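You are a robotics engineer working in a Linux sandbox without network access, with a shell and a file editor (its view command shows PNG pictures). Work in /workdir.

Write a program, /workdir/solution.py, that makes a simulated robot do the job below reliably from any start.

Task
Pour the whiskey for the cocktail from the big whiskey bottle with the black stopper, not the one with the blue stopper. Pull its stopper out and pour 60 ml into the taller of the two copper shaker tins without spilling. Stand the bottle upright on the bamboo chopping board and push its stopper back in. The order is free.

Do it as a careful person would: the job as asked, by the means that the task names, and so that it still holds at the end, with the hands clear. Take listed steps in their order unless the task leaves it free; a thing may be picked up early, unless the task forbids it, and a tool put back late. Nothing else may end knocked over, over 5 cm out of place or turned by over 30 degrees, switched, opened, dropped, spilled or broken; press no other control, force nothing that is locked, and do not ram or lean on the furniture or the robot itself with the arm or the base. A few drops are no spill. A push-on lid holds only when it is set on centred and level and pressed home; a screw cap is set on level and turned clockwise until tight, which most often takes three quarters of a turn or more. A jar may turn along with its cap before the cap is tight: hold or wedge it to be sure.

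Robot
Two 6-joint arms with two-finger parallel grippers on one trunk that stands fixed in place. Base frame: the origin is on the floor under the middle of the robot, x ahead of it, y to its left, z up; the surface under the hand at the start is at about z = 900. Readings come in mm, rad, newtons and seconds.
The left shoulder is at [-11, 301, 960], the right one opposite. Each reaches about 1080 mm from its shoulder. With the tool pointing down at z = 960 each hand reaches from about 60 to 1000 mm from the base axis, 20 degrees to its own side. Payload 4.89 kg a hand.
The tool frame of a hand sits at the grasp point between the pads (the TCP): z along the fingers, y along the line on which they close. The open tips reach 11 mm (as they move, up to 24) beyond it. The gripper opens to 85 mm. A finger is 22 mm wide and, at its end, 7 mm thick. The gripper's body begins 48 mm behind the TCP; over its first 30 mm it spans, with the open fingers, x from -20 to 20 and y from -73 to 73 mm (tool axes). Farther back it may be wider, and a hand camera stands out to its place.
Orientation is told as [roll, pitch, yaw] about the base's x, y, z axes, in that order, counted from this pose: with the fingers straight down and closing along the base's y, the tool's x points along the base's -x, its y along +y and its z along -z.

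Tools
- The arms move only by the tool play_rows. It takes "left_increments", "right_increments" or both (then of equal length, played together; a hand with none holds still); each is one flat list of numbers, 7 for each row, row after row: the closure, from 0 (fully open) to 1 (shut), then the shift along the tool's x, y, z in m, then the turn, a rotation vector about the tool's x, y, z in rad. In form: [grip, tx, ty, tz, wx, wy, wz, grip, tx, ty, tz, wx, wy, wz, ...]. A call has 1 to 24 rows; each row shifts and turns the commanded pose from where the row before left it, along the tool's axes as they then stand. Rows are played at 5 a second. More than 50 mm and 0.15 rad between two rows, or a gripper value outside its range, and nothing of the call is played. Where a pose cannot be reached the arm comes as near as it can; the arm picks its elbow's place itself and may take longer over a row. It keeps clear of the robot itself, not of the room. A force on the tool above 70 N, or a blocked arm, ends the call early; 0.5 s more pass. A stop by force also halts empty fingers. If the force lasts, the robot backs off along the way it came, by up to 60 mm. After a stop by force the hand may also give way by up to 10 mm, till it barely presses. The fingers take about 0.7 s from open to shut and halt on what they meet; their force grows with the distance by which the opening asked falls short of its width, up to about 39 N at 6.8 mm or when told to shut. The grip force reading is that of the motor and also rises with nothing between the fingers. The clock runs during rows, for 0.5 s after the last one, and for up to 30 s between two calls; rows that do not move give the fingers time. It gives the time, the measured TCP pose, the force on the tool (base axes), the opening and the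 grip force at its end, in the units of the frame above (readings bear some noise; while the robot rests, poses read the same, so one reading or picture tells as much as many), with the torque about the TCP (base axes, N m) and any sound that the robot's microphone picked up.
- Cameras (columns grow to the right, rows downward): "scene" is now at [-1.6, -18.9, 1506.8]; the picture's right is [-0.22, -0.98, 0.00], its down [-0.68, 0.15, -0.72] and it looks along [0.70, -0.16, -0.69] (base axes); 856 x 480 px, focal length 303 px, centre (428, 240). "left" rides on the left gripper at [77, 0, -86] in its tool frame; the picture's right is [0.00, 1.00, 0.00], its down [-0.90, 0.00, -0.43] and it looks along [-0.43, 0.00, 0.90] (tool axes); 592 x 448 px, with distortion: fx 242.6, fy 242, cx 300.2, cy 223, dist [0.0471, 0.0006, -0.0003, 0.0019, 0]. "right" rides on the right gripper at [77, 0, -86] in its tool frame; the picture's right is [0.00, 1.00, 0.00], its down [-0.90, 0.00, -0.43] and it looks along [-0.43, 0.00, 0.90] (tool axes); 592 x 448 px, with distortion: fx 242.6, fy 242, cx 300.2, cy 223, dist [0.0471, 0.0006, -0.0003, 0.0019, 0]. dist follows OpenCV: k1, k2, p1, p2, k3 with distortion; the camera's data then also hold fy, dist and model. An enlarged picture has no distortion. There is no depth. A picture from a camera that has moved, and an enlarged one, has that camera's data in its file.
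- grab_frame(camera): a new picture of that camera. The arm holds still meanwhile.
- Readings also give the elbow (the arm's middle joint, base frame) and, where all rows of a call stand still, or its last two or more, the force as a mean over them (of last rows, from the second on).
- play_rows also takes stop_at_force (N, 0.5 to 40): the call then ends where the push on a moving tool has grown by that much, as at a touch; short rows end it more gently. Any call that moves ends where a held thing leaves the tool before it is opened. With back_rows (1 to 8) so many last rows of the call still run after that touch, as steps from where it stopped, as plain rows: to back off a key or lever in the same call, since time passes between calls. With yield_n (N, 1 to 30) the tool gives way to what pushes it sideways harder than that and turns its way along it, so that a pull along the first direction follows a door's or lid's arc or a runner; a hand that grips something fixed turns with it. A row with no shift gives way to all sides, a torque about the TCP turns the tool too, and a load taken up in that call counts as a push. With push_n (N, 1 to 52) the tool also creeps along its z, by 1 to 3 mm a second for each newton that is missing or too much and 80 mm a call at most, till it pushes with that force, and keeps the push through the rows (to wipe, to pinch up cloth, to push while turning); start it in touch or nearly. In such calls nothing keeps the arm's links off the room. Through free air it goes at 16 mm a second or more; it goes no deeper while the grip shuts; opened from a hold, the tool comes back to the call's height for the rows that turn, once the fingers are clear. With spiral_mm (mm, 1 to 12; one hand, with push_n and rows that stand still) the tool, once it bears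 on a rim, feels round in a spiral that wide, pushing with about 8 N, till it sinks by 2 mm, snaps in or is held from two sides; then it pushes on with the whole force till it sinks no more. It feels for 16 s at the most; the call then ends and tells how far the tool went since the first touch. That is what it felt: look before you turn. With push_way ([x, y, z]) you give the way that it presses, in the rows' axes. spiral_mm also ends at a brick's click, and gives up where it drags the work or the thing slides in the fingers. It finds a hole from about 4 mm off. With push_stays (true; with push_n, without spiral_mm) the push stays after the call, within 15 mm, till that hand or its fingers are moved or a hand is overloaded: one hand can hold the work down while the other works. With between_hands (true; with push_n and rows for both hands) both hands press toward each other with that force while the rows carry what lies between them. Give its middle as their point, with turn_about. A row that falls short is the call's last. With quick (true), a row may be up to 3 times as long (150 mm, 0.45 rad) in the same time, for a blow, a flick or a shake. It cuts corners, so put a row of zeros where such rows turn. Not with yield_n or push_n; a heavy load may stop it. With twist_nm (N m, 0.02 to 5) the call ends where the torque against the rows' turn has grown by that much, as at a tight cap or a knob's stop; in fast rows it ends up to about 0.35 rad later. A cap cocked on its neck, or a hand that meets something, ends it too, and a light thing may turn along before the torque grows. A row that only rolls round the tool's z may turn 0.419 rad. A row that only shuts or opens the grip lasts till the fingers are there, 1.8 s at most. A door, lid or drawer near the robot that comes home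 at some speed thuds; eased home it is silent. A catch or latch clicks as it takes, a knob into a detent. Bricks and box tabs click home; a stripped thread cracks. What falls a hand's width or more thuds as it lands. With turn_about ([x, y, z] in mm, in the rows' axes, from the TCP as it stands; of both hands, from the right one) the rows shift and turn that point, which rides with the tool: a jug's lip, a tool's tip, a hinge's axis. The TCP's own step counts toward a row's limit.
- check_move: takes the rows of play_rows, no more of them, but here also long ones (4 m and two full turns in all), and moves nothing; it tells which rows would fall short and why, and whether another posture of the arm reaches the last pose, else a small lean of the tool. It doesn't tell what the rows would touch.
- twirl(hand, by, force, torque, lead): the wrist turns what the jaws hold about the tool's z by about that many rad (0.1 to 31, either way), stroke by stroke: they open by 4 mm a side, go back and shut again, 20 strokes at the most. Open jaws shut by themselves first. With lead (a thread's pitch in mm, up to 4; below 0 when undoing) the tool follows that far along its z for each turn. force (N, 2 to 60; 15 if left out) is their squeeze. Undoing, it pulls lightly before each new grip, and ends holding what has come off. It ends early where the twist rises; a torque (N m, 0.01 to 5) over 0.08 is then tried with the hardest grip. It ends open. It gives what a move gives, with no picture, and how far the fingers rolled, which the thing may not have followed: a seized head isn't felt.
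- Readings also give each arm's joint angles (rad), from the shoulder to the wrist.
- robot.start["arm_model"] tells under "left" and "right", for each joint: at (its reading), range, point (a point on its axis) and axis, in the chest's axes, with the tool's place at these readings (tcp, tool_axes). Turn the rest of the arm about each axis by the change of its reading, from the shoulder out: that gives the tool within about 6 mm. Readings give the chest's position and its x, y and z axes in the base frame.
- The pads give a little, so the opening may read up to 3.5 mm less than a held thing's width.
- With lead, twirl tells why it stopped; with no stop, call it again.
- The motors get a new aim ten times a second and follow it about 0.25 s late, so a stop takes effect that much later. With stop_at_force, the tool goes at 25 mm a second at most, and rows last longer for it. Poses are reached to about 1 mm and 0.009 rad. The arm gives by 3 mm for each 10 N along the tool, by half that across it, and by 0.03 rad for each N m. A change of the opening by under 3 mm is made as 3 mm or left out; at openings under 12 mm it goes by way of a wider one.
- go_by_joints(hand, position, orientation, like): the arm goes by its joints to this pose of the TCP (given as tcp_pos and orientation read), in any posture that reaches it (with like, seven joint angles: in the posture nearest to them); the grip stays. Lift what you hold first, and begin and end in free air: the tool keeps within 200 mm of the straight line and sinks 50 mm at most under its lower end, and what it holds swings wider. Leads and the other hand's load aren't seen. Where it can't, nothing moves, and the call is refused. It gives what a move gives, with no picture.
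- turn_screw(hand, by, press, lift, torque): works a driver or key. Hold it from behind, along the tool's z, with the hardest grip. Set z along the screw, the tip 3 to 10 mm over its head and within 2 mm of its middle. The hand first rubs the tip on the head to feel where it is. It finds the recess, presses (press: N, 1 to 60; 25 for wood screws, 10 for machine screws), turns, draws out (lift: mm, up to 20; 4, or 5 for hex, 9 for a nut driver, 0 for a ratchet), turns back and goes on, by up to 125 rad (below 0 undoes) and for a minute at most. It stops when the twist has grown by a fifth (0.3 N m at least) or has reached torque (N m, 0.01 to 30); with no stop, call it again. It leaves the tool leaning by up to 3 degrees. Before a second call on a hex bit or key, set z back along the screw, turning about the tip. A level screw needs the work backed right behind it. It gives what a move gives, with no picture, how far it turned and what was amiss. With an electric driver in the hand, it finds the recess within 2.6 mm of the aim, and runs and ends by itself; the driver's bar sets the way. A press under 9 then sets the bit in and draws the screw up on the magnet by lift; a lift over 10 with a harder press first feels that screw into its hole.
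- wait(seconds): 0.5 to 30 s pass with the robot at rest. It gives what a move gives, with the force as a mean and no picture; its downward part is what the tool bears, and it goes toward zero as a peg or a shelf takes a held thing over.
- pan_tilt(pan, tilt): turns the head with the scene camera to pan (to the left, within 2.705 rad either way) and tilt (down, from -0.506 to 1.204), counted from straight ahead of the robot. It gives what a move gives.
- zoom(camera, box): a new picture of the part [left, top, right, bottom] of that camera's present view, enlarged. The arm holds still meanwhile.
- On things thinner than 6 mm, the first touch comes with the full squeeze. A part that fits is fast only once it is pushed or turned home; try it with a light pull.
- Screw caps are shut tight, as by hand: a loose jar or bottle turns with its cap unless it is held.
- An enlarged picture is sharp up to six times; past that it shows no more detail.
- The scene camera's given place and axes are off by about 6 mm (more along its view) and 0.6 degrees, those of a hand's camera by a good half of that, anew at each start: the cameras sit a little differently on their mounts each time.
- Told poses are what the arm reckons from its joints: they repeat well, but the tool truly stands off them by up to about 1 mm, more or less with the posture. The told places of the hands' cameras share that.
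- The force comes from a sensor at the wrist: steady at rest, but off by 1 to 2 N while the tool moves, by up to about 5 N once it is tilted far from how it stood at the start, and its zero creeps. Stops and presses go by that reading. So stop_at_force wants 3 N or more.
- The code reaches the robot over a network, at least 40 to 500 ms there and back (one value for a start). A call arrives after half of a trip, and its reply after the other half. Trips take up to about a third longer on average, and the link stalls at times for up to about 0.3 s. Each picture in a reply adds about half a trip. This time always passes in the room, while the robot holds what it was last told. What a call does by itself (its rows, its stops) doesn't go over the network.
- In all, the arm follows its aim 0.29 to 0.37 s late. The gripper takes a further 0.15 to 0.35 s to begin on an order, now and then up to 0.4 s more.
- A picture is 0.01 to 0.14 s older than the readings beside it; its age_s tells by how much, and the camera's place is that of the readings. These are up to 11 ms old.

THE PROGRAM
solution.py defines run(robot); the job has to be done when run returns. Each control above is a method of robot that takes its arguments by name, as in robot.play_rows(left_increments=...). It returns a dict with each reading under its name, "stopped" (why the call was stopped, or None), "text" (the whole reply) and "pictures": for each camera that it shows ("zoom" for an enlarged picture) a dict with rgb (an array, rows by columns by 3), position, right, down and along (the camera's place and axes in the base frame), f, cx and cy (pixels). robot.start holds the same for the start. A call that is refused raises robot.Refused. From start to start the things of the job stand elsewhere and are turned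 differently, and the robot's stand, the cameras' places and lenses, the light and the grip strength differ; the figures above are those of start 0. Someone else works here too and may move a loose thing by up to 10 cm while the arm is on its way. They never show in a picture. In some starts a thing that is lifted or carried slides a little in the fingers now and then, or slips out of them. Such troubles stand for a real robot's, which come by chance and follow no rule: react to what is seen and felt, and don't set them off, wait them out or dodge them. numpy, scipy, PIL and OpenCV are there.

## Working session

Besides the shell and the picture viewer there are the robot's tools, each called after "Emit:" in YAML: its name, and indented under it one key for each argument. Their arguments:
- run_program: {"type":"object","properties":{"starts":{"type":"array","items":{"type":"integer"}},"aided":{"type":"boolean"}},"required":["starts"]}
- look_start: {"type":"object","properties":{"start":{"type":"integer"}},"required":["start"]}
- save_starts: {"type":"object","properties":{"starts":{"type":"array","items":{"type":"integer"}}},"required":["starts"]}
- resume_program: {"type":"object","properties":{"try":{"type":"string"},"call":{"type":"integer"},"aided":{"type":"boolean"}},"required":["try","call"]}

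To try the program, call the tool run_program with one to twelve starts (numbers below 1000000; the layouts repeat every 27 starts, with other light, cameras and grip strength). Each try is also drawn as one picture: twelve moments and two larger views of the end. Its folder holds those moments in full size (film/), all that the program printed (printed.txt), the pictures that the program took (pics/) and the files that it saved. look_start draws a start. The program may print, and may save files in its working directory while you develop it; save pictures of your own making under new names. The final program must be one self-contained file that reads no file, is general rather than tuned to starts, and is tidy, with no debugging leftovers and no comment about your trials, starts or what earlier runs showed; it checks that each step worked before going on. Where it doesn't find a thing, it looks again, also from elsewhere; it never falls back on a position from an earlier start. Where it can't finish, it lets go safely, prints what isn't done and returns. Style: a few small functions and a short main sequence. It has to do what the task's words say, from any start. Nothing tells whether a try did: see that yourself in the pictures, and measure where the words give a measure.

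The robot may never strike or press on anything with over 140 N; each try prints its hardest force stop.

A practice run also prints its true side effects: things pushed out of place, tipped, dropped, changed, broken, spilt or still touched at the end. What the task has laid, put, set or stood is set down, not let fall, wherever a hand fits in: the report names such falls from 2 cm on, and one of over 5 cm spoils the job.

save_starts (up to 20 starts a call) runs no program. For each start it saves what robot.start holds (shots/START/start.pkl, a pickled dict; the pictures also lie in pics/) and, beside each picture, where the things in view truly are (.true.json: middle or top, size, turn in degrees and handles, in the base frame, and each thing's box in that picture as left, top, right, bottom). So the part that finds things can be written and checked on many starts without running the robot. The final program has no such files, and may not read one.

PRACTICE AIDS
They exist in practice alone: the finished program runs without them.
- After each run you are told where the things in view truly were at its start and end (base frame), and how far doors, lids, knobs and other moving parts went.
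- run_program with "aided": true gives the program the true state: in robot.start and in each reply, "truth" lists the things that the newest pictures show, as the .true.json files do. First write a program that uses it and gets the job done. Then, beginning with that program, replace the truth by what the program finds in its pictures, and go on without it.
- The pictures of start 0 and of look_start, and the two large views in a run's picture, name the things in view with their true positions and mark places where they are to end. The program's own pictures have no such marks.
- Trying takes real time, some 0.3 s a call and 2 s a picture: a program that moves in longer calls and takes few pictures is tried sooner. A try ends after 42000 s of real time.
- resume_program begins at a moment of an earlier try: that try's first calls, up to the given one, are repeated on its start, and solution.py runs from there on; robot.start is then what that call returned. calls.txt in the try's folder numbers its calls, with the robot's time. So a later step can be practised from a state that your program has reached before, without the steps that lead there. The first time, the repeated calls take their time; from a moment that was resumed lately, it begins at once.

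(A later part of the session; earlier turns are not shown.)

```bash
cd /workdir && cat src/c_steps.py
```

```text
# ---------------------------------------------------------------- moving the bottle

SIDE_GRIP = pose([-21, 0, 105], 0, 20)      # the left hand on the bottle's body
PARKED = pose([470, -470, 1380], 0, 90)     # the right hand out of the way
SHOW_AT = np.array([440.0, 0.0, 1440.0])    # the bottle's foot before the head camera


class Scene:
    """The robot, and what is known of the things."""

    def __init__(self, robot):
        self.left, self.right = Hand(robot, "left"), Hand(robot, "right")
        self.cameras = Cameras(robot)
        self.neighbours = []    # feet of the other bottles
        self.foot = None        # where the bottle stands, or last stood
        self.azimuth = None     # from which the left hand takes it there
        self.ready = False      # it stands on the board with its wide side along that azimuth
        self.hold = None        # its pose in the left hand
        self.open = False       # its stopper is out
        self.tin = None         # the middle of the tall tin's rim
        self.full = None        # the level's depth below the band before the first portion
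        self.poured = 0.0


def off_line(points, start, way, length):
    """How far the points lie, seen from above, from the line that runs from start along way."""
    offset = (np.asarray(points) - start)[..., :2]
    along = np.clip(offset @ way[:2], 0, length)
    return np.linalg.norm(offset - along[..., None] * way[:2], axis=-1)


def survey(scene):
    """Find the three bottles with the head camera, else with the left hand's."""
    cameras = scene.cameras
    scene.left.go(raised(scene.left.aim, max(1330 - scene.left.aim[2, 3], 0)), pose([400, 330, 1330], 0, 90), speed=32)
    for y in (-100, 150, -350, None):
        if y is None:
            scene.left.move(pose([480, 150, 1400], -35, 60))
            picture = cameras.look("left")
        else:
            target = np.array([700, y, 1090])
            cameras.turn_head(target)
            picture = cameras.zoom("scene", target, 560)
        scene.foot = find_bottle(picture, OPEN_RYE if scene.open else RYE)
        others = [find_bottle(picture, parts) for parts in (WHEAT, BITTERS)]
        scene.neighbours = [foot for foot in others if foot is not None]
        if scene.foot is not None:
            return
    raise Trouble("the bottle with the black stopper is not to be seen")


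def sight_bottle(scene):
    """Look at the neck with the left hand's camera. Returns how far the bottle stands off."""
    picture = scene.cameras.look("left")
    near, eye = scene.foot + UP * BAND_Z, picture["position"]
    for reach in (170, 50):
        if reach == 50:
            picture = scene.cameras.zoom("left", near + UP * 12, 120)
        band = find_band(picture, near, reach, stoppered=not scene.open)
        if band is None:
            raise Trouble("the bottle's neck is not to be seen")
        near = eye + (band[0] - eye) * BAND_WIDTH / band[1]
    front = 1 - BAND_WIDTH / 2 / np.linalg.norm((near - eye)[:2])
    height = eye[2] + (near - eye)[2] * front - BAND_Z
    before, scene.foot = scene.foot, np.r_[near[:2], min(COUNTER_Z, BOARD_Z, key=lambda z: abs(z - height))]
    return np.linalg.norm(scene.foot - before)


def neck_grip(foot, azimuth, pitch):
    return drawn_back(pose(foot + UP * 232, azimuth, pitch), 3)


def plan_neck_grip(scene):
    """The azimuth and pitch of a grip that keeps clear of the other bottles and, if any does, is in reach."""
    def cost(azimuth):
        room = off_line([*scene.neighbours, np.zeros(3)], scene.foot, -heading(azimuth), 250).min()
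        return abs(azimuth + 45) - 3 * min(room, 115)

    choices = [(azimuth, pitch) for azimuth in sorted(range(-85, -4, 10), key=cost)[:6] for pitch in (30, 22, 15)]
    for choice in choices:
        grip = neck_grip(scene.foot, *choice)
        if scene.left.reaches(drawn_back(grip, 170), drawn_back(grip, -8), raised(grip, 40)):
            return choice
    return choices[0]


def close_in(scene):
    """Go toward the neck, looking twice on the way. Returns the grip's azimuth and pitch."""
    for _ in range(5):
        choice = plan_neck_grip(scene)
        for distance, allowed in ((170, 25), (60, 15)):
            scene.left.move(drawn_back(neck_grip(scene.foot, *choice), distance))
            if sight_bottle(scene) > allowed:
                break
        else:
            return choice
    raise Trouble("the bottle does not stay in its place")


def lift_by_neck(scene):
    left = scene.left
    left.jaws(70)
    azimuth, pitch = close_in(scene)
    grip = neck_grip(scene.foot, azimuth, pitch)
    left.move(drawn_back(grip, 45))
    if left.feel(grip, 6, speed=5):
        raise Trouble("the hand met something on its way to the neck")
    left.jaws(0)
    if not left.holds(NECK_GAP):
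        raise Trouble("the fingers missed the neck")
    scene.hold, scene.azimuth = np.linalg.inv(grip) @ pose(scene.foot, azimuth), azimuth
    carry(scene, pose(scene.foot + UP * 25, azimuth), speed=8)
    height = next((h for h in (310, 200, 120, 70) if left.reaches(raised(grip, h + 10))), 35)
    inward = -heading(azimuth) * 160 * (height < 310)
    carry(scene, pose(scene.foot + UP * height, azimuth), pose(scene.foot + UP * 310 + inward, azimuth))


def carry(scene, *places, speed=26.0):
    """Move the held bottle through these poses of its own."""
    gap = scene.left.gap
    scene.left.move(*(place @ np.linalg.inv(scene.hold) for place in places), speed=speed)
    if not scene.left.holds(gap):
        raise Trouble("the bottle slipped out")


def measure_turn(scene):
    """The angle from the hand's azimuth to the bottle's wide side, from three outlines."""
    foot, turns, scales = SHOW_AT - UP * 125, np.arange(-90.0, 90.0), np.linspace(0.94, 1.06, 25)[:, None]
    misfit = (40 * (scales - 1)) ** 2
    scene.cameras.turn_head(SHOW_AT)
    for azimuth in (-20, -62, -104):
        carry(scene, pose(foot, azimuth))
        picture = scene.cameras.zoom("scene", foot + UP * 120, 330)
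        width = np.ptp(find_outline(picture, foot, (60, 130)))
        misfit = misfit + (scales * outline_width(azimuth + turns - 90, foot[0] - picture["position"][0]) - width) ** 2
    if misfit.min() > 40:
        raise Trouble("the bottle's outline does not fit its shape")
    return turns[misfit.min(0).argmin()]


def look_at_board(scene):
    for y in (100, 300, -100):
        board = find_board(scene.cameras.turn_head([550, y, BOARD_Z]))
        if board is not None and len(board[0]):
            return board
    raise Trouble("no free place is to be seen on the chopping board")


def choose_place(scene, turn):
    """A free place on the board, the azimuth for the grip on the body there, and that of the neck grip."""
    places, room, clutter = look_at_board(scene)
    options = []
    for azimuth in range(-95, -14, 5):
        neck_azimuth = (azimuth - turn + 145) % 180 - 145
        lanes = [off_line([*clutter, np.zeros(3)], place, -heading(azimuth), 300).min() for place in places]
        worth = np.minimum(room, 80) + np.minimum(lanes, 55) - 0.05 * (np.abs(places[:, 0] - 490) + places[:, 1])
        strain = 0.1 * abs(azimuth + 45) + max(abs(neck_azimuth + 55) - 45, 0)
        options.append((strain - worth.max(), azimuth, neck_azimuth, places[worth.argmax()]))
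    for _, azimuth, neck_azimuth, place in sorted(options):
        down = pose(place, neck_azimuth) @ np.linalg.inv(scene.hold)
        views = [body_view(place, a) for a in (neck_azimuth, other_side(azimuth), azimuth)]
        if scene.left.reaches(down, *views, drawn_back(pose(place, azimuth), 80) @ SIDE_GRIP):
            return place, azimuth, neck_azimuth
    raise Trouble("no free place on the chopping board is in reach")


def let_go(scene):
    scene.left.jaws(85)
    scene.hold = None
    scene.left.go(pose(-heading(scene.azimuth) * 80) @ scene.left.aim)


def set_down(scene):
    """Lower the held bottle over scene.foot till it bears, and let it go."""
    left, place = scene.left, pose(scene.foot, scene.azimuth)
    height = max((left.at @ scene.hold)[2, 3] - scene.foot[2], 35)
    carry(scene, raised(place, height), raised(place, 35), speed=22)
    left.rest()
    if not left.feel(raised(place, -20) @ np.linalg.inv(scene.hold), 5, speed=2):
        raise Trouble("nothing was felt under the bottle")
    let_go(scene)


def bring_to_board(scene):
    """Stand the bottle on the board with a narrow side toward the left hand."""
    survey(scene)
    lift_by_neck(scene)
    scene.foot, azimuth, scene.azimuth = choose_place(scene, measure_turn(scene))
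    set_down(scene)
    scene.azimuth, scene.ready = azimuth, True


def body_view(foot, azimuth):
    """Where the left hand looks from before it takes the body."""
    return pose(foot, azimuth) @ pose([-98, 0, 110]) @ SIDE_GRIP


def other_side(azimuth):
    return azimuth - 50 if azimuth > -65 else azimuth + 50


def locate_bottle(scene):
    """Sight the neck from two sides, so that the error in the camera's place drops out."""
    place, sights = scene.foot, []
    for azimuth in (other_side(scene.azimuth), scene.azimuth):
        now = np.degrees(np.arctan2(scene.left.aim[1, 0], scene.left.aim[0, 0]))
        scene.left.move(*(body_view(place, a) for a in np.linspace(now, azimuth, 5)))
        if sight_bottle(scene) > 28:
            raise Trouble("the bottle has been moved")
        sights.append((scene.foot[:2], pose(place, azimuth)[:2, :2]))
    (first, first_turn), (second, second_turn) = sights
    error = np.linalg.solve(first_turn - second_turn, first - second)
    if np.linalg.norm(error) > 18:
        raise Trouble("the bottle has been moved")
    scene.foot = np.r_[second - second_turn @ error, BOARD_Z]


def take_body(scene):
    """Grip the bottle across its thickness as it stands on the board."""
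    left = scene.left
    if scene.hold is not None:
        return
    if not scene.ready:
        bring_to_board(scene)
    locate_bottle(scene)
    bottle = pose(scene.foot, scene.azimuth)
    left.move(drawn_back(bottle, 80) @ SIDE_GRIP, drawn_back(bottle, 55) @ SIDE_GRIP)
    left.feel(bottle @ SIDE_GRIP, 5, speed=4)
    if np.linalg.norm((left.at - bottle @ SIDE_GRIP)[:3, 3]) > 6:
        raise Trouble("the hand met something on its way to the body")
    left.jaws(0)
    if not left.holds(BODY_GAP):
        raise Trouble("the fingers do not lie flat on the bottle")
    scene.hold = np.linalg.inv(left.at) @ bottle


# ---------------------------------------------------------------- the stopper

def draw_stopper(scene):
    take_body(scene)
    right = scene.right
    grip = pose(scene.foot + UP * (STOPPER_TOP + 3), scene.azimuth, 90)
    right.move(raised(grip, 65), raised(grip, 35))
    if right.feel(grip, 6, speed=5):
        raise Trouble("the hand met something on its way to the stopper")
    right.jaws(0)
    if not right.holds(STOPPER_GAP):
        raise Trouble("the fingers missed the stopper")
    right.move(raised(grip, 45), speed=3)
    if not right.holds(STOPPER_GAP):
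        raise Trouble("the stopper slipped out of the fingers")
    scene.open = True
    right.go(raised(grip, 65), PARKED, speed=32)


def measure_cork(scene):
    """Show the stopper to the head camera. Returns the pose of the cork's tip in the right hand."""
    place = np.array([430.0, -200.0, 1410.0])
    x, y, z = place - scene.cameras.turn_head(place)["position"]
    sight = pose(place, np.degrees(np.arctan2(y, x)), np.degrees(np.arctan2(-z, np.hypot(x, y))))
    scene.right.move(sight @ pose([0, 0, 0], -90, 90))
    if not scene.right.holds(STOPPER_GAP):
        raise Trouble("the stopper slipped out of the fingers")
    return find_cork(scene.cameras.zoom("scene", place - UP * 22, 130), scene.right.at)


def seat_stopper(scene):
    """Feel the cork into the mouth, push it down and let it go."""
    right = scene.right
    touch = pose(scene.foot + UP * MOUTH_Z, scene.azimuth) @ np.linalg.inv(measure_cork(scene))
    right.move(raised(touch, 45), raised(touch, 16))
    right.rest()
    if not right.feel(raised(touch, -32), 5, speed=2):
        raise Trouble("the bottle was not felt under the cork")
    down = list(-right.at[2, :3] @ TOOL_AXES)
    if "sank" not in (right.play([right.aim] * 3, push_n=25, spiral_mm=7, push_way=down) or ""):
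        raise Trouble("the cork did not find the mouth")
    right.jaws(70)
    scene.open = False
    right.go(raised(right.aim, 50))


def push_stopper(scene):
    take_body(scene)
    right = scene.right
    if scene.open:
        right.heard = ""
        seat_stopper(scene)
    if "snap" not in right.heard:
        top = pose(scene.foot + UP * (STOPPER_TOP + 24), scene.azimuth, 90)
        right.move(raised(top, 25))
        right.jaws(0)
        right.feel(raised(top, -10), 5, speed=2)
        right.play([right.aim] * 10, push_n=50)
        right.go(raised(top, 35))
    if "snap" not in right.heard:
        raise Trouble("the stopper did not snap home")
    right.go(PARKED, speed=32)
    let_go(scene)
    scene.left.move(body_view(scene.foot, scene.azimuth))
    if sight_bottle(scene) > 20:
        raise Trouble("the bottle has been moved")


# ---------------------------------------------------------------- pouring

READY_TILT = 68.0
FLOW_ML_PER_DEGREE = 8.3


def flow_tilt(ullage):
    """The tilt at which whiskey starts to run when its level stands that far below the band."""
    return 78.9 + (ullage - 85.5) / 5.25


def read_bottle(scene):
    """Hold the bottle up. Returns the level's depth below the band and the bottle's pose as seen."""
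    carry(scene, pose(SHOW_AT, -90))
    scene.cameras.turn_head(SHOW_AT + UP * 110)
    scene.left.rest()
    bottle = scene.left.at @ scene.hold
    foot, neck = bottle[:3, 3], (bottle @ [0, 0, BAND_Z, 1])[:3]
    picture = scene.cameras.zoom("scene", foot + UP * 135, 330)
    left = sideways(picture, foot)
    band = find_band(picture, neck + np.cross(UP, left) * BAND_WIDTH / 2, 60)
    if band is None:
        raise Trouble("the bottle's neck is not to be seen")
    edges = find_outline(picture, foot, (25, 60))
    scale = outline_width(0, foot[0] - picture["position"][0]) / np.ptp(edges)
    lean = (band[0] - foot) @ left - edges.mean()
    level = find_level(picture, foot, edges[0] + 0.45 * lean)
    seen = pose([neck[0], band[0][1], band[0][2]], -90, np.degrees(-lean / (BAND_Z - 42))) @ pose(-UP * BAND_Z)
    return (band[0][2] - level) * scale, seen


def go_to_tin(scene):
    """Find the tall tin with the right hand's camera and bring that hand to watch it."""
    for shift in ([0, 0, 0], [60, 170, 0], [-60, -130, 0]):
        scene.right.move(pose(shift) @ PARKED)
        scene.tin = find_tin(scene.cameras.look("right"), [520, -280], 330)
        if scene.tin is not None:
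            scene.right.move(pose(scene.tin + [60, -190, 250], 0, 90))
            tin_stays(scene)
            return
    raise Trouble("the tall shaker tin is not to be seen")


def tin_stays(scene):
    """Look at the tin again; tells whether it stands where it stood."""
    tin = find_tin(scene.cameras.look("right"), scene.tin, 150)
    if tin is None:
        raise Trouble("the tall shaker tin is not to be seen")
    before, scene.tin = scene.tin, tin
    return np.linalg.norm(tin - before) < 8


def over_tin(scene, tilt):
    """The bottle's pose with its neck just over the tin's rim and its body clear of the other bottles."""
    azimuth = max((-90, -75, -60, -45), key=lambda a: min(
        off_line([*scene.neighbours, np.zeros(3)], scene.tin, -heading(a), 270).min(), 90))
    return pose(scene.tin - heading(azimuth) * TIN_RADIUS + UP * 32, azimuth, tilt) @ pose(-UP * (MOUTH_Z - 34))


def lower_to_tin(scene):
    for _ in range(4):
        carry(scene, raised(over_tin(scene, 50), 190))
        if tin_stays(scene):
            carry(scene, raised(over_tin(scene, READY_TILT), 50), over_tin(scene, READY_TILT), speed=18)
            if tin_stays(scene):
                return
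            carry(scene, raised(scene.left.at @ scene.hold, 130))
    raise Trouble("the tin does not stay in its place")


def sight_neck(scene):
    """Where the right hand's camera sees the band, measured from a point fixed to the left hand."""
    near = (scene.left.at @ np.linalg.inv(SIDE_GRIP) @ [0, 0, BAND_Z, 1])[:3]
    return find_green(scene.cameras.zoom("right", near, 150), near)


def tip(scene, start, beyond):
    """Tip the bottle for a moment that far beyond the tilt at which it starts to run."""
    rise = (1 - np.cos(np.linspace(0, np.pi, 6))) / 2
    up = np.r_[np.linspace(READY_TILT, start - 8, 5)[:-1], start - 8 + (beyond + 8) * rise]
    places = [over_tin(scene, tilt) for tilt in np.r_[up[1:], [up[-1]] * 3, up[::-1]]]
    if scene.left.play([place @ np.linalg.inv(scene.hold) for place in places]):
        scene.left.go(places[0] @ np.linalg.inv(scene.hold))


def pour(scene):
    """Pour in portions, each sized from the level that the one before has left."""
    take_body(scene)
    go_to_tin(scene)
    carry(scene, pose(scene.foot + UP * 25, scene.azimuth), speed=8)
    carry(scene, pose(scene.foot + UP * 200, scene.azimuth))
    neck = camera_error = ullage = None
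    late = 0.0
    for _ in range(12):
        lower_to_tin(scene)
        neck_before, neck, portion = neck, sight_neck(scene), 0
        # A reading holds only if the bottle has not slid in the fingers since it was last here.
        if neck_before is not None and np.linalg.norm(neck - neck_before) < 2:
            missing = WANTED_ML - scene.poured
            portion = missing if missing < 30 else 0.65 * missing
            tip(scene, flow_tilt(ullage) + late, portion / FLOW_ML_PER_DEGREE)
            neck = sight_neck(scene)
        carry(scene, raised(over_tin(scene, READY_TILT), 50), raised(over_tin(scene, 50), 190), speed=20)
        ullage, seen = read_bottle(scene)
        if camera_error is None:
            camera_error = pose(((scene.left.at @ scene.hold - seen) @ [0, 0, SIDE_GRIP[2, 3], 1])[:3])
        scene.hold = np.linalg.inv(scene.left.at) @ camera_error @ seen
        scene.full = scene.full or ullage
        before, scene.poured = scene.poured, (ullage - scene.full) * ML_PER_MM
        if portion:
            late += (portion - (scene.poured - before)) / FLOW_ML_PER_DEGREE
        if scene.poured > WANTED_ML - 3:
            carry(scene, pose(scene.foot + UP * 300, scene.azimuth))
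            return set_down(scene)
    raise Trouble("the whiskey does not run")


# ---------------------------------------------------------------- the job

def recover(scene):
    """After a trouble: stand the bottle down if it is held, and bring both hands clear."""
    left, right = scene.left, scene.right
    if not scene.open:
        right.jaws(70)
    right.go(raised(right.aim, max(1265 - right.aim[2, 3], 0)), PARKED)
    if scene.hold is not None and left.gap > 20:
        if (left.at @ scene.hold)[2, 3] > scene.foot[2] + 3:
            carry(scene, raised(left.at @ scene.hold, 120), pose(scene.foot + UP * 300, scene.azimuth))
            set_down(scene)
        else:
            let_go(scene)
    else:
        left.jaws(85)
        left.go(drawn_back(left.aim, 85))
        scene.hold, scene.ready = None, False


def run(robot):
    scene = Scene(robot)
    scene.right.move(PARKED)
    for step in (draw_stopper, pour, push_stopper):
        for _ in range(4):
            try:
                step(scene)
                break
            except Trouble as trouble:
                print("Trouble:", trouble)
                recover(scene)
        else:
            return
```

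```bash
cd /workdir && cat src/z_debug.py; cat dev.py; cat mont.py; ls runs; ls runs/012_start17 runs/012_start17/pics
```

```text
# ======== development only
np.set_printoptions(legacy='1.25', precision=1, suppress=True, linewidth=200)
import traceback, builtins
LOG = open('log.txt', 'w')
def print(*a):
    builtins.print(*a, file=LOG, flush=True)
    if str(a[0]).startswith(('Trouble', 'END', 'Not done', 'Traceback')): builtins.print(*[str(x)[-300:] for x in a])
class Spy:
    def __init__(s, robot):
        s.robot, s.start, s.n, s.truth, s.r = robot, robot.start, 0, {}, dict(robot.start)
        s.Refused = robot.Refused; s.fresh = {}
    def __getattr__(s, name):
        def call(**kw):
            r = getattr(s.robot, name)(**kw); s.n += 1
            if 'time' in r: s.r = r
            s.fresh = {}
            for t in r.get('truth', []):
                k = t['name']
                if k == 'cork stopper' and abs((t['yaw'] - 142)) < 2 and t['centre'][2] == 1158 and t['centre'][0] > 690 and t['centre'][1] < -150: continue
                s.truth[k] = s.fresh[k] = t
            extra = {k: v for k, v in r.items() if not k.startswith(('left_', 'right_', 'left j', 'right j', 'chest', 'head', 'time', 'text', 'pictures', 'truth', 'taken', 'every', 'stopped in')) and v is not None and 'times;' not in k and name != 'check_move'}
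            if 'as much as was asked' in extra.get('stopped', ''): extra['stopped'] = extra['stopped'][:17] + ' touch'
            opts = {k: v for k, v in kw.items() if 'increments' not in k and k != 'push_way'} if name == 'play_rows' else {}
            if extra or opts:
                h = 'left' if 'left_increments' in kw else 'right'
                print(f'   #{s.n} t={s.r["time"]} {name} {opts} {h}', r.get(h + '_tcp_pos'), 'F', r.get(h + '_force'), 'gap', r.get(h + '_finger_gap'), str(extra)[:330])
            if name == 'grab_frame' or name == 'zoom':
                for k, h in (('rye whiskey bottle', 'left'), ('cork stopper', 'right')):
                    H = getattr(SC[0], h) if SC else None
                    if k in s.fresh and H is not None and H.closure == 1:
                        t = s.fresh[k]; p = (np.linalg.inv(H.at) @ [*t['centre'], 1])[:3]
                        if h not in LAST or np.linalg.norm(p - LAST[h]) > 2:
                            LAST[h] = p; print(f'   #{s.n} t={s.r["time"]} in {h}', p, 'tilt', t['tilt'], 'yaw', t['yaw'], 'gap', H.gap)
            return r
        return call
SC = []; SPY = []; LAST = {}
def _trace(name, after=None):
    f = globals()[name]
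    def g(*a, **k):
        n0 = SPY[0].n; out = f(*a, **k)
        print(f'{name} #{n0}-{SPY[0].n} t={SPY[0].r["time"]}', after(out, *a) if after else '')
        return out
    globals()[name] = g
def _err(k, p):
    t = SPY[0].truth.get(k)
    return None if t is None or p is None else (np.array(p) - t['centre'])[:2]
def _rye():
    t = SPY[0].truth.get('rye whiskey bottle'); return t and (t['centre'], t['yaw'], t['tilt'])
def _cork():
    t = SPY[0].truth.get('cork stopper')
    return t and ((np.linalg.inv(SC[0].right.at) @ [*t['centre'], 1])[:3], t['tilt'])
_init = Scene.__init__
def _i(self, robot): _init(self, robot); SC.append(self)
Scene.__init__ = _i
_trace('survey', lambda o, s: ('err', _err('rye whiskey bottle', s.foot), s.neighbours))
_trace('sight_bottle', lambda o, s: (round(float(o), 1), 'err', _err('rye whiskey bottle', s.foot), _rye()))
_trace('locate_bottle', lambda o, s: ('err', _err('rye whiskey bottle', s.foot)))
_trace('plan_neck_grip', lambda o, s: o)
_trace('measure_turn', lambda o, s: (o, 'true', _rye() and (_rye()[1] + 104 + 90) % 180 - 90))
_trace('choose_place', lambda o, s, t: o)
_trace('measure_cork', lambda o, s: ('tip', o[:3, 3], 'middle', (o @ [0, 0, 16.5, 1])[:3], 'tilt', round(float(np.degrees(o[2, 2])), 1), 'true', _cork()))
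_trace('tin_stays', lambda o, s: (o, 'err', _err('large copper shaker tin', s.tin)))
_trace('sight_neck', lambda o, s: o)
_trace('read_bottle', lambda o, s: ('ullage', round(float(o[0]), 2), 'seen-nominal', (o[1] - s.left.at @ s.hold)[:3, 3], 'tilt', round(float(np.degrees(-o[1][1, 2])), 2), 'F', s.left.force))
_trace('draw_stopper')
_trace('push_stopper', lambda o, s: s.right.heard)
_outline = find_outline
def find_outline(*a):
    o = _outline(*a); print('      outline', o, round(float(np.ptp(o)), 1)); return o
_jaws = Hand.jaws
def _j(s, o):
    _jaws(s, o)
    if o == 0: print('   shut', s.side, s.gap, s.force)
Hand.jaws = _j
_tip = tip
def tip(scene, start, beyond):
    print('tip #%d start' % SPY[0].n, round(start, 2), 'beyond', round(beyond, 2), 'poured', round(scene.poured, 1))
    if DRY:
        _tip(scene, 77, -7); globals()['WANTED_ML'] = -100
    else: _tip(scene, start, beyond)
_run = run
def run(robot):
    SPY.append(Spy(robot))
    try: _run(SPY[0])
    except Exception: print(traceback.format_exc())
    t = SPY[0].truth.get('cork stopper')
    print('END poured', round(SC[0].poured, 1), 'heard', SC[0].right.heard, t and (t['centre'], t['tilt']))
import json,cv2,numpy as np,glob
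from mont import mont
np.set_printoptions(precision=2,suppress=True,linewidth=200)
def pic(f):
    f=f.rsplit('.',1)[0] if f.endswith('.png') else f
    d=json.load(open(f+'.json')); p={k:(np.array(v) if isinstance(v,list) else v) for k,v in d.items()}
    p['rgb']=cv2.imread(f+'.png')[...,::-1].copy(); return p
def proj(pic,P):
    d=np.asarray(P,float)-pic['position']; z=d@pic['along']
    x,y=d@pic['right']/z,d@pic['down']/z
    if 'dist' in pic:
        k1,k2,p1,p2,k3=pic['dist']; r=x*x+y*y; s=1+r*(k1+r*(k2+r*k3))
        x,y=x*s+2*p1*x*y+p2*(r+2*x*x),y*s+p1*(r+2*y*y)+2*p2*x*y
    return np.stack([pic['cx']+pic['f']*x,pic['cy']+pic.get('fy',pic['f'])*y],-1)
def sample(pic,P,img=None):
    uv=proj(pic,P).astype(np.float32)
    return cv2.remap(pic['rgb'] if img is None else img,uv[...,0],uv[...,1],cv2.INTER_LINEAR)
def truth(s):
    d={}
    for c in ['scene','left','right']:
        for t in json.load(open(f'/workdir/shots/{s}/pics/000_{c}.true.json'))['things']: d.setdefault(t['name'],t)
    o=d['part-peeled orange']['centre']; sh=np.array([o[0]-541,o[1]-137,0.])
    return dict(rye=np.array(d['rye whiskey bottle']['centre']),yaw=d['rye whiskey bottle']['yaw'],tin=np.array(d['large copper shaker tin']['centre']),shift=sh,wheat=sh+[754,-258,1029],bitters=sh+[570,-195,984],board=sh+[528,93,918])
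import sys,cv2,numpy as np,json
def mont(ims,cols,out):
    h=max(i.shape[0] for i in ims);w=max(i.shape[1] for i in ims)
    rows=(len(ims)+cols-1)//cols
    M=np.zeros((rows*h,cols*w,3),np.uint8)
    for k,i in enumerate(ims): M[k//cols*h:k//cols*h+i.shape[0],k%cols*w:k%cols*w+i.shape[1]]=i
    cv2.imwrite(out,M)
if __name__=='__main__':
    mont([cv2.imread(f) for f in sys.argv[3:]],int(sys.argv[1]),sys.argv[2])
003_start13
004_start13
005_start13
006_start13
007_start13
008_start13
009_start13
009_start2
010_start0
010_start13
010_start17
010_start2
011_start0
011_start1
011_start10
011_start11
011_start17
011_start3
011_start4
011_start5
011_start6
011_start7
011_start8
011_start9
012_start10
012_start11
012_start17
012_start4
runs/012_start17:
calls.txt
film
film.png
log.txt
pics
printed.txt
solution.py

runs/012_start17/pics:
000_left.json
000_left.png
000_right.json
000_right.png
000_scene.json
000_scene.png
005_scene.json
005_scene.png
006_zoom.json
006_zoom.png
028_left.json
028_left.png
029_zoom.json
029_zoom.png
032_left.json
032_left.png
033_zoom.json
033_zoom.png
035_left.json
035_left.png
036_zoom.json
036_zoom.png
050_scene.json
050_scene.png
052_zoom.json
052_zoom.png
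055_zoom.json
055_zoom.png
057_zoom.json
057_zoom.png
060_scene.json
060_scene.png
072_left.json
072_left.png
073_zoom.json
073_zoom.png
075_left.json
075_left.png
076_zoom.json
076_zoom.png
091_right.json
091_right.png
093_right.json
093_right.png
098_right.json
098_right.png
101_right.json
101_right.png
102_zoom.json
102_zoom.png
107_scene.json
107_scene.png
109_zoom.json
109_zoom.png
111_right.json
111_right.png
114_right.json
114_right.png
115_zoom.json
115_zoom.png
117_zoom.json
117_zoom.png
122_scene.json
122_scene.png
124_zoom.json
124_zoom.png
134_left.json
134_left.png
135_zoom.json
135_zoom.png
137_left.json
137_left.png
138_zoom.json
138_zoom.png
144_scene.json
144_scene.png
146_zoom.json
146_zoom.png
153_left.json
153_left.png
154_zoom.json
154_zoom.png
157_left.json
157_left.png
158_zoom.json
158_zoom.png
163_scene.json
163_scene.png
165_zoom.json
165_zoom.png
172_left.json
172_left.png
173_zoom.json
173_zoom.png
175_left.json
175_left.png
176_zoom.json
176_zoom.png
182_scene.json
182_scene.png
184_zoom.json
184_zoom.png
191_left.json
191_left.png
192_zoom.json
192_zoom.png
194_left.json
194_left.png
195_zoom.json
195_zoom.png
201_scene.json
201_scene.png
203_zoom.json
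203_zoom.png
```

```bash
cd /workdir && cat runs/012_start17/log.txt | cut -c1-260; ls runs/012_start11/pics/*zoom.png | tail -5; ls runs/012_start4/pics/*zoom.png | tail -5; python3 mont.py 2 /tmp/m.png runs/012_start17/pics/{146,165,184,203}_zoom.png
```

```text
survey #1-5 t=7.1 ('err', array([51., -3.]), [array([ 840., -212.,  900.]), array([ 640., -143.,  900.])])
plan_neck_grip #6-24 t=9.2 (-45, 30)
sight_bottle #25-27 t=16.8 (58.7, 'err', array([-7.1,  5.1]), ([939.0, -155.0, 1029.0], 131.0, 0))
plan_neck_grip #27-28 t=16.8 (-45, 30)
sight_bottle #29-31 t=19.0 (2.6, 'err', array([-5.1,  3.5]), ([939.0, -155.0, 1029.0], 131.0, 0))
sight_bottle #32-34 t=21.4 (2.7, 'err', array([-6.7,  5.7]), ([939.0, -155.0, 1029.0], 131.0, 0))
   #36 t=26.3 play_rows {'stop_at_force': 6} left [930.0, -148.1, 1134.9] F [0.9, -0.3, -1.2] gap 70.4 {}
   shut left 29.6 [ 1.3  0.2 -1. ]
   #45 t=36.0 in left [ 62.7   0.1 -85.8] tilt 0 yaw 131.0 gap 29.6
      outline [-38.7  44.2] 82.9
      outline [-57.7  49.1] 106.8
      outline [-59.2  49.1] 108.3
measure_turn #43-51 t=47.9 (-1.0, 'true', -4.0)
choose_place #51-54 t=49.6 (array([524.,  51., 918.]), -45, -44.0)
   #58 t=65.0 play_rows {'stop_at_force': 5} left [521.4, 53.3, 1153.6] F [-0.4, -0.2, -8.6] gap 29.6 {'stopped': 'stopped in row 20 touch'}
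sight_bottle #61-63 t=71.9 (6.3, 'err', array([-0.2, 10. ]), ([528.0, 46.0, 1047.0], 132.0, 0))
sight_bottle #64-66 t=75.3 (8.5, 'err', array([-7.6,  5.8]), ([528.0, 46.0, 1047.0], 132.0, 0))
locate_bottle #60-66 t=75.3 ('err', array([ 0.6, -0. ]))
   #68 t=82.0 play_rows {'stop_at_force': 5} left [513.8, 60.8, 1022.2] F [0.7, -0.6, -1.3] gap 85.1 {}
   shut left 57.9 [ 0.6 -0.7 -1. ]
   #71 t=91.7 play_rows {'stop_at_force': 6} right [528.0, 45.6, 1194.5] F [0.1, 0.1, 0.6] gap 85.1 {}
   shut right 34.7 [0.6 0.3 0.9]
   #73 t=98.0 play_rows {} right [527.9, 45.6, 1239.8] F [0.3, 0.0, -0.3] gap 34.7 {'heard': 'pop'}
draw_stopper #1-74 t=102.7 
   #76 t=104.1 in left [11.2 -0.9 31.5] tilt 0 yaw 134.0 gap 57.9
   #76 t=104.1 in right [18.8  0.4 -0.3] tilt 0 yaw 177.0 gap 34.7
tin_stays #77-78 t=106.4 (True, 'err', array([-1.5, -3. ]))
tin_stays #81-82 t=115.3 (True, 'err', array([-1.5, -3. ]))
tin_stays #83-84 t=118.5 (True, 'err', array([-0.5, -3. ]))
sight_neck #84-85 t=118.5 [2.3 6.3]
      outline [-50.2  56.3] 106.5
read_bottle #86-91 t=128.9 ('ullage', 94.37, 'seen-nominal', array([-1.3,  3.7, 14. ]), 'tilt', 0.88, 'F', array([  0.9,  -0.8, -11.9]))
tin_stays #92-93 t=132.8 (True, 'err', array([-1.5, -3. ]))
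tin_stays #94-95 t=136.1 (True, 'err', array([-2. , -2.5]))
sight_neck #95-96 t=136.1 [2.3 6.8]
tip #96 start 80.59 beyond 4.7 poured 0.0
sight_neck #97-98 t=141.7 [2.1 6.5]
      outline [-51.2  54.9] 106.2
read_bottle #99-104 t=151.0 ('ullage', 94.82, 'seen-nominal', array([-0.6,  1.8, 13.9]), 'tilt', -0.15, 'F', array([  0.9,  -0.7, -11.7]))
   #108 t=164.1 play_rows {'stop_at_force': 5} left [513.3, 61.4, 1022.1] F [0.8, 0.2, -9.6] gap 56.8 {'stopped': 'stopped in row 20 touch'}
sight_bottle #111-113 t=171.5 (10.6, 'err', array([ 0.5, 10.5]), ([529.0, 46.0, 1047.0], 135.0, 0))
sight_bottle #114-116 t=175.0 (9.0, 'err', array([-7.1,  5.8]), ([529.0, 46.0, 1047.0], 135.0, 0))
locate_bottle #110-116 t=175.0 ('err', array([ 1.7, -0. ]))
   #118 t=181.6 play_rows {'stop_at_force': 5} left [514.7, 60.2, 1021.9] F [0.3, -0.1, -0.3] gap 85.1 {}
   shut left 56.8 [ 0.6 -0.2  0.1]
Trouble: the cork is not to be seen below the fingers
sight_bottle #128-130 t=205.0 (10.5, 'err', array([-0.2, 11.3]), ([529.0, 45.0, 1047.0], 135.0, 0))
sight_bottle #131-133 t=208.5 (9.2, 'err', array([-8.1,  6.6]), ([529.0, 45.0, 1047.0], 135.0, 0))
locate_bottle #127-133 t=208.5 ('err', array([0.9, 0.4]))
   #135 t=215.1 play_rows {'stop_at_force': 5} left [513.9, 60.6, 1021.4] F [0.5, -0.4, -1.0] gap 85.1 {}
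   shut left 56.8 [-0.1 -0.4 -0.4]
Trouble: the cork is not to be seen below the fingers
sight_bottle #145-147 t=237.8 (10.2, 'err', array([ 0.5, 10.5]), ([528.0, 45.0, 1047.0], 135.0, 0))
sight_bottle #148-150 t=241.2 (8.8, 'err', array([-6.6,  5.2]), ([528.0, 45.0, 1047.0], 135.0, 0))
locate_bottle #144-150 t=241.2 ('err', array([2.6, 0.3]))
   #152 t=247.9 play_rows {'stop_at_force': 5} left [514.7, 60.1, 1020.9] F [0.3, 0.2, -1.7] gap 85.1 {}
   shut left 56.8 [-1.  -2.  -0.6]
Trouble: the cork is not to be seen below the fingers
sight_bottle #162-164 t=270.9 (11.0, 'err', array([ 0.8, 10.1]), ([528.0, 46.0, 1047.0], 135.0, 0))
sight_bottle #165-167 t=274.4 (9.1, 'err', array([-7.2,  5.6]), ([528.0, 46.0, 1047.0], 135.0, 0))
locate_bottle #161-167 t=274.4 ('err', array([ 1.6, -0.7]))
   #169 t=281.1 play_rows {'stop_at_force': 5} left [514.4, 60.2, 1022.5] F [0.1, -0.2, -0.9] gap 85.1 {}
   shut left 56.8 [ 0.  -0.6 -0.3]
Trouble: the cork is not to be seen below the fingers
END poured 2.1 heard  ([471.0, -469.0, 1359.0], 1)
runs/012_start11/pics/106_zoom.png
runs/012_start11/pics/117_zoom.png
runs/012_start11/pics/120_zoom.png
runs/012_start11/pics/128_zoom.png
runs/012_start11/pics/142_zoom.png
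runs/012_start4/pics/097_zoom.png
runs/012_start4/pics/108_zoom.png
runs/012_start4/pics/111_zoom.png
runs/012_start4/pics/119_zoom.png
runs/012_start4/pics/134_zoom.png
```

View /tmp/m.png

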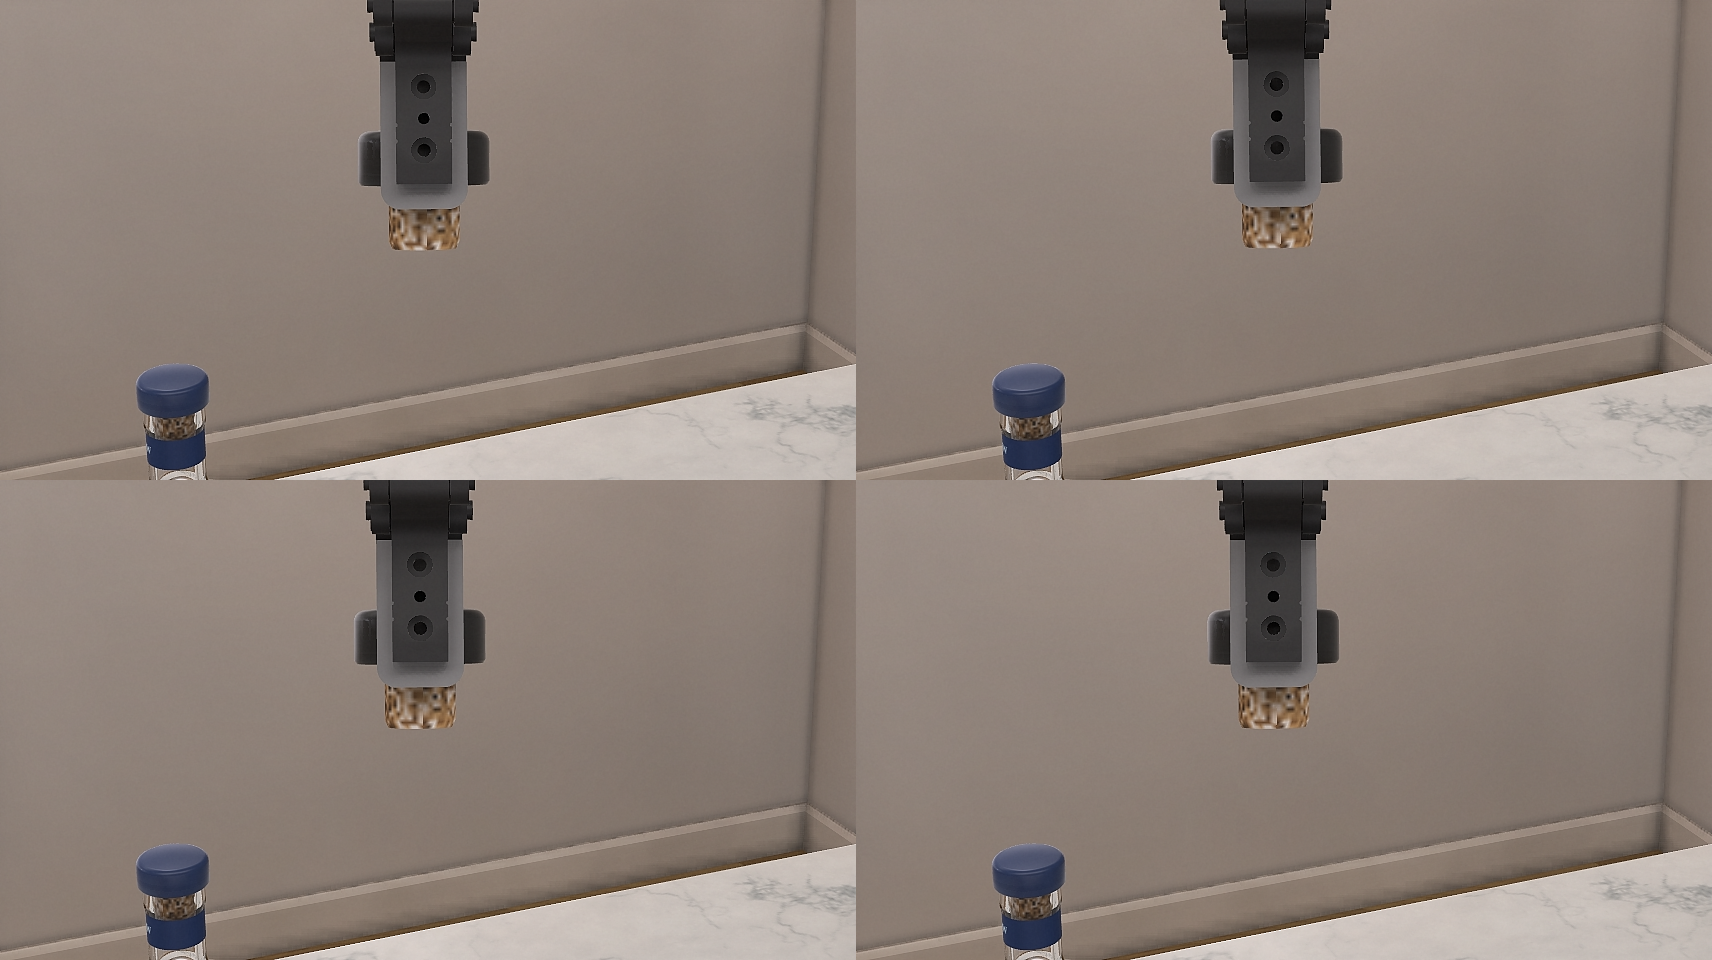

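```bash
cd /workdir && python3 mont.py 2 /tmp/m.png runs/012_start11/pics/{128,142}_zoom.png runs/012_start4/pics/{119,134}_zoom.png; grep -v "outline" runs/012_start11/log.txt | cut -c1-250 | tail -50
```

```text
plan_neck_grip #6-7 t=10.5 (-45, 30)
sight_bottle #8-10 t=14.7 (52.3, 'err', array([ 4.2, -3.8]), ([838.0, -49.0, 1029.0], -107.0, 0))
plan_neck_grip #10-11 t=14.7 (-45, 30)
sight_bottle #12-14 t=17.6 (0.9, 'err', array([ 3.4, -4.3]), ([838.0, -49.0, 1029.0], -107.0, 0))
sight_bottle #15-17 t=20.7 (2.7, 'err', array([ 2. , -1.9]), ([838.0, -49.0, 1029.0], -107.0, 0))
   #19 t=26.2 play_rows {'stop_at_force': 6} left [838.3, -49.8, 1134.3] F [2.1, 0.3, -1.3] gap 70.3 {}
   shut left 29.6 [ 2.9  0.7 -1.2]
   #26 t=36.9 in left [ 51.9  -1.  -91.4] tilt 0 yaw -107.0 gap 29.6
   #30 t=44.7 in left [ 53.9   1.  -95.2] tilt 0 yaw -127.0 gap 29.6
measure_turn #24-32 t=49.1 (-65.0, 'true', -65.0)
choose_place #32-35 t=51.2 (array([488.,  42., 918.]), -75, -10.0)
   #39 t=68.8 play_rows {'stop_at_force': 5} left [484.5, 42.4, 1156.4] F [2.8, -0.5, -8.0] gap 29.6 {'stopped': 'stopped in row 19 touch'}
sight_bottle #42-44 t=75.2 (1.8, 'err', array([ 5. , -2.8]), ([483.0, 43.0, 1047.0], -75.0, 0))
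sight_bottle #45-47 t=79.3 (5.7, 'err', array([-0.7, -2. ]), ([483.0, 43.0, 1047.0], -75.0, 0))
locate_bottle #41-47 t=79.3 ('err', array([3. , 3.6]))
   #49 t=86.6 play_rows {'stop_at_force': 5} left [481.2, 66.8, 1022.6] F [1.6, 1.9, -3.4] gap 85.3 {}
   shut left 57.1 [-1.2  2.1 -3.1]
   #52 t=96.7 play_rows {'stop_at_force': 6} right [486.7, 46.0, 1194.9] F [0.2, -0.3, 0.6] gap 85.3 {}
   shut right 34.9 [0.3 0.  1.1]
   #54 t=103.0 play_rows {} right [486.7, 45.9, 1239.7] F [0.8, 0.9, 0.1] gap 34.9 {'heard': 'pop'}
draw_stopper #1-55 t=107.9 
   #57 t=109.4 in left [15.   0.8 32.3] tilt 0 yaw -75.0 gap 57.1
   #57 t=109.4 in right [17.8  1.   3.9] tilt 2 yaw -8.0 gap 34.4
tin_stays #58-59 t=112.3 (True, 'err', array([-1.5,  0. ]))
   #63 t=121.0 in left [16.3  0.3 29.9] tilt 50 yaw -90.0 gap 56.7
tin_stays #62-63 t=121.0 (True, 'err', array([-1.,  0.]))
tin_stays #64-65 t=124.6 (True, 'err', array([-1.5,  0.5]))
sight_neck #65-66 t=124.6 [2.  6.4]
   #70 t=134.2 in left [18.4  0.1 25.4] tilt 2 yaw -90.0 gap 56.7
read_bottle #67-72 t=136.0 ('ullage', 108.88, 'seen-nominal', array([ -0.7,  -7.2, -15.7]), 'tilt', 1.66, 'F', array([  1. ,   2.1, -14.4]))
   #74 t=140.3 in left [23.5  0.3 22.2] tilt 50 yaw -90.0 gap 56.7
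tin_stays #73-74 t=140.3 (True, 'err', array([-1.,  0.]))
tin_stays #75-76 t=143.9 (True, 'err', array([-1.,  0.]))
sight_neck #76-77 t=143.9 [2.2 6.5]
tip #77 start 83.35 beyond 4.7 poured 0.0
sight_neck #78-79 t=150.1 [2.  6.2]
read_bottle #80-85 t=160.4 ('ullage', 109.46, 'seen-nominal', array([  0.6, -15.1, -20. ]), 'tilt', -0.66, 'F', array([  1.2,   2. , -14.7]))
   #89 t=173.3 play_rows {'stop_at_force': 5} left [478.2, 70.5, 1033.9] F [1.8, 1.6, -11.8] gap 56.7 {'stopped': 'stopped in row 17 touch'}
sight_bottle #92-94 t=180.9 (7.2, 'err', array([ 4.5, -2.7]), ([485.0, 43.0, 1047.0], -75.0, 0))
sight_bottle #95-97 t=184.9 (4.2, 'err', array([ 0.3, -3.2]), ([485.0, 43.0, 1047.0], -75.0, 0))
locate_bottle #91-97 t=184.9 ('err', array([1.9, 1.6]))
   #99 t=192.2 play_rows {'stop_at_force': 5} left [481.5, 65.2, 1022.9] F [1.7, 1.5, -3.0] gap 85.3 {}
   shut left 57.1 [ 0.3  1.  -1.7]
   #102 t=196.5 in left [12.7  0.7 31.5] tilt 0 yaw -75.0 gap 57.1
measure_cork #100-104 t=202.0 ('tip', array([46. ,  0. ,  4.7]), 'middle', array([29.6,  0. ,  2.5]), 'tilt', -7.5, 'true', (array([17.5, -0.4,  2.9]), 15))
   #107 t=211.3 play_rows {'stop_at_force': 5} right [488.7, 43.7, 1211.0] F [0.9, 0.3, 1.0] gap 34.4 {'stopped': 'stopped in row 17 touch'}
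   #108 t=216.5 play_rows {'push_n': 25, 'spiral_mm': 7} right [486.8, 43.6, 1194.0] F [2.0, 1.2, 1.0] gap 34.4 {'stopped': 'stopped in row 3 (right hand): it sank and bears again, or is held from two sides; the commanded pose is now the measured one
sight_bottle #114-116 t=230.9 (3.6, 'err', array([ 0.1, -1.9]), ([486.0, 43.0, 1047.0], -75.0, 0))
push_stopper #91-116 t=230.9 snap
END poured 2.7 heard snap ([486.0, 43.0, 1176.0], 0)
```

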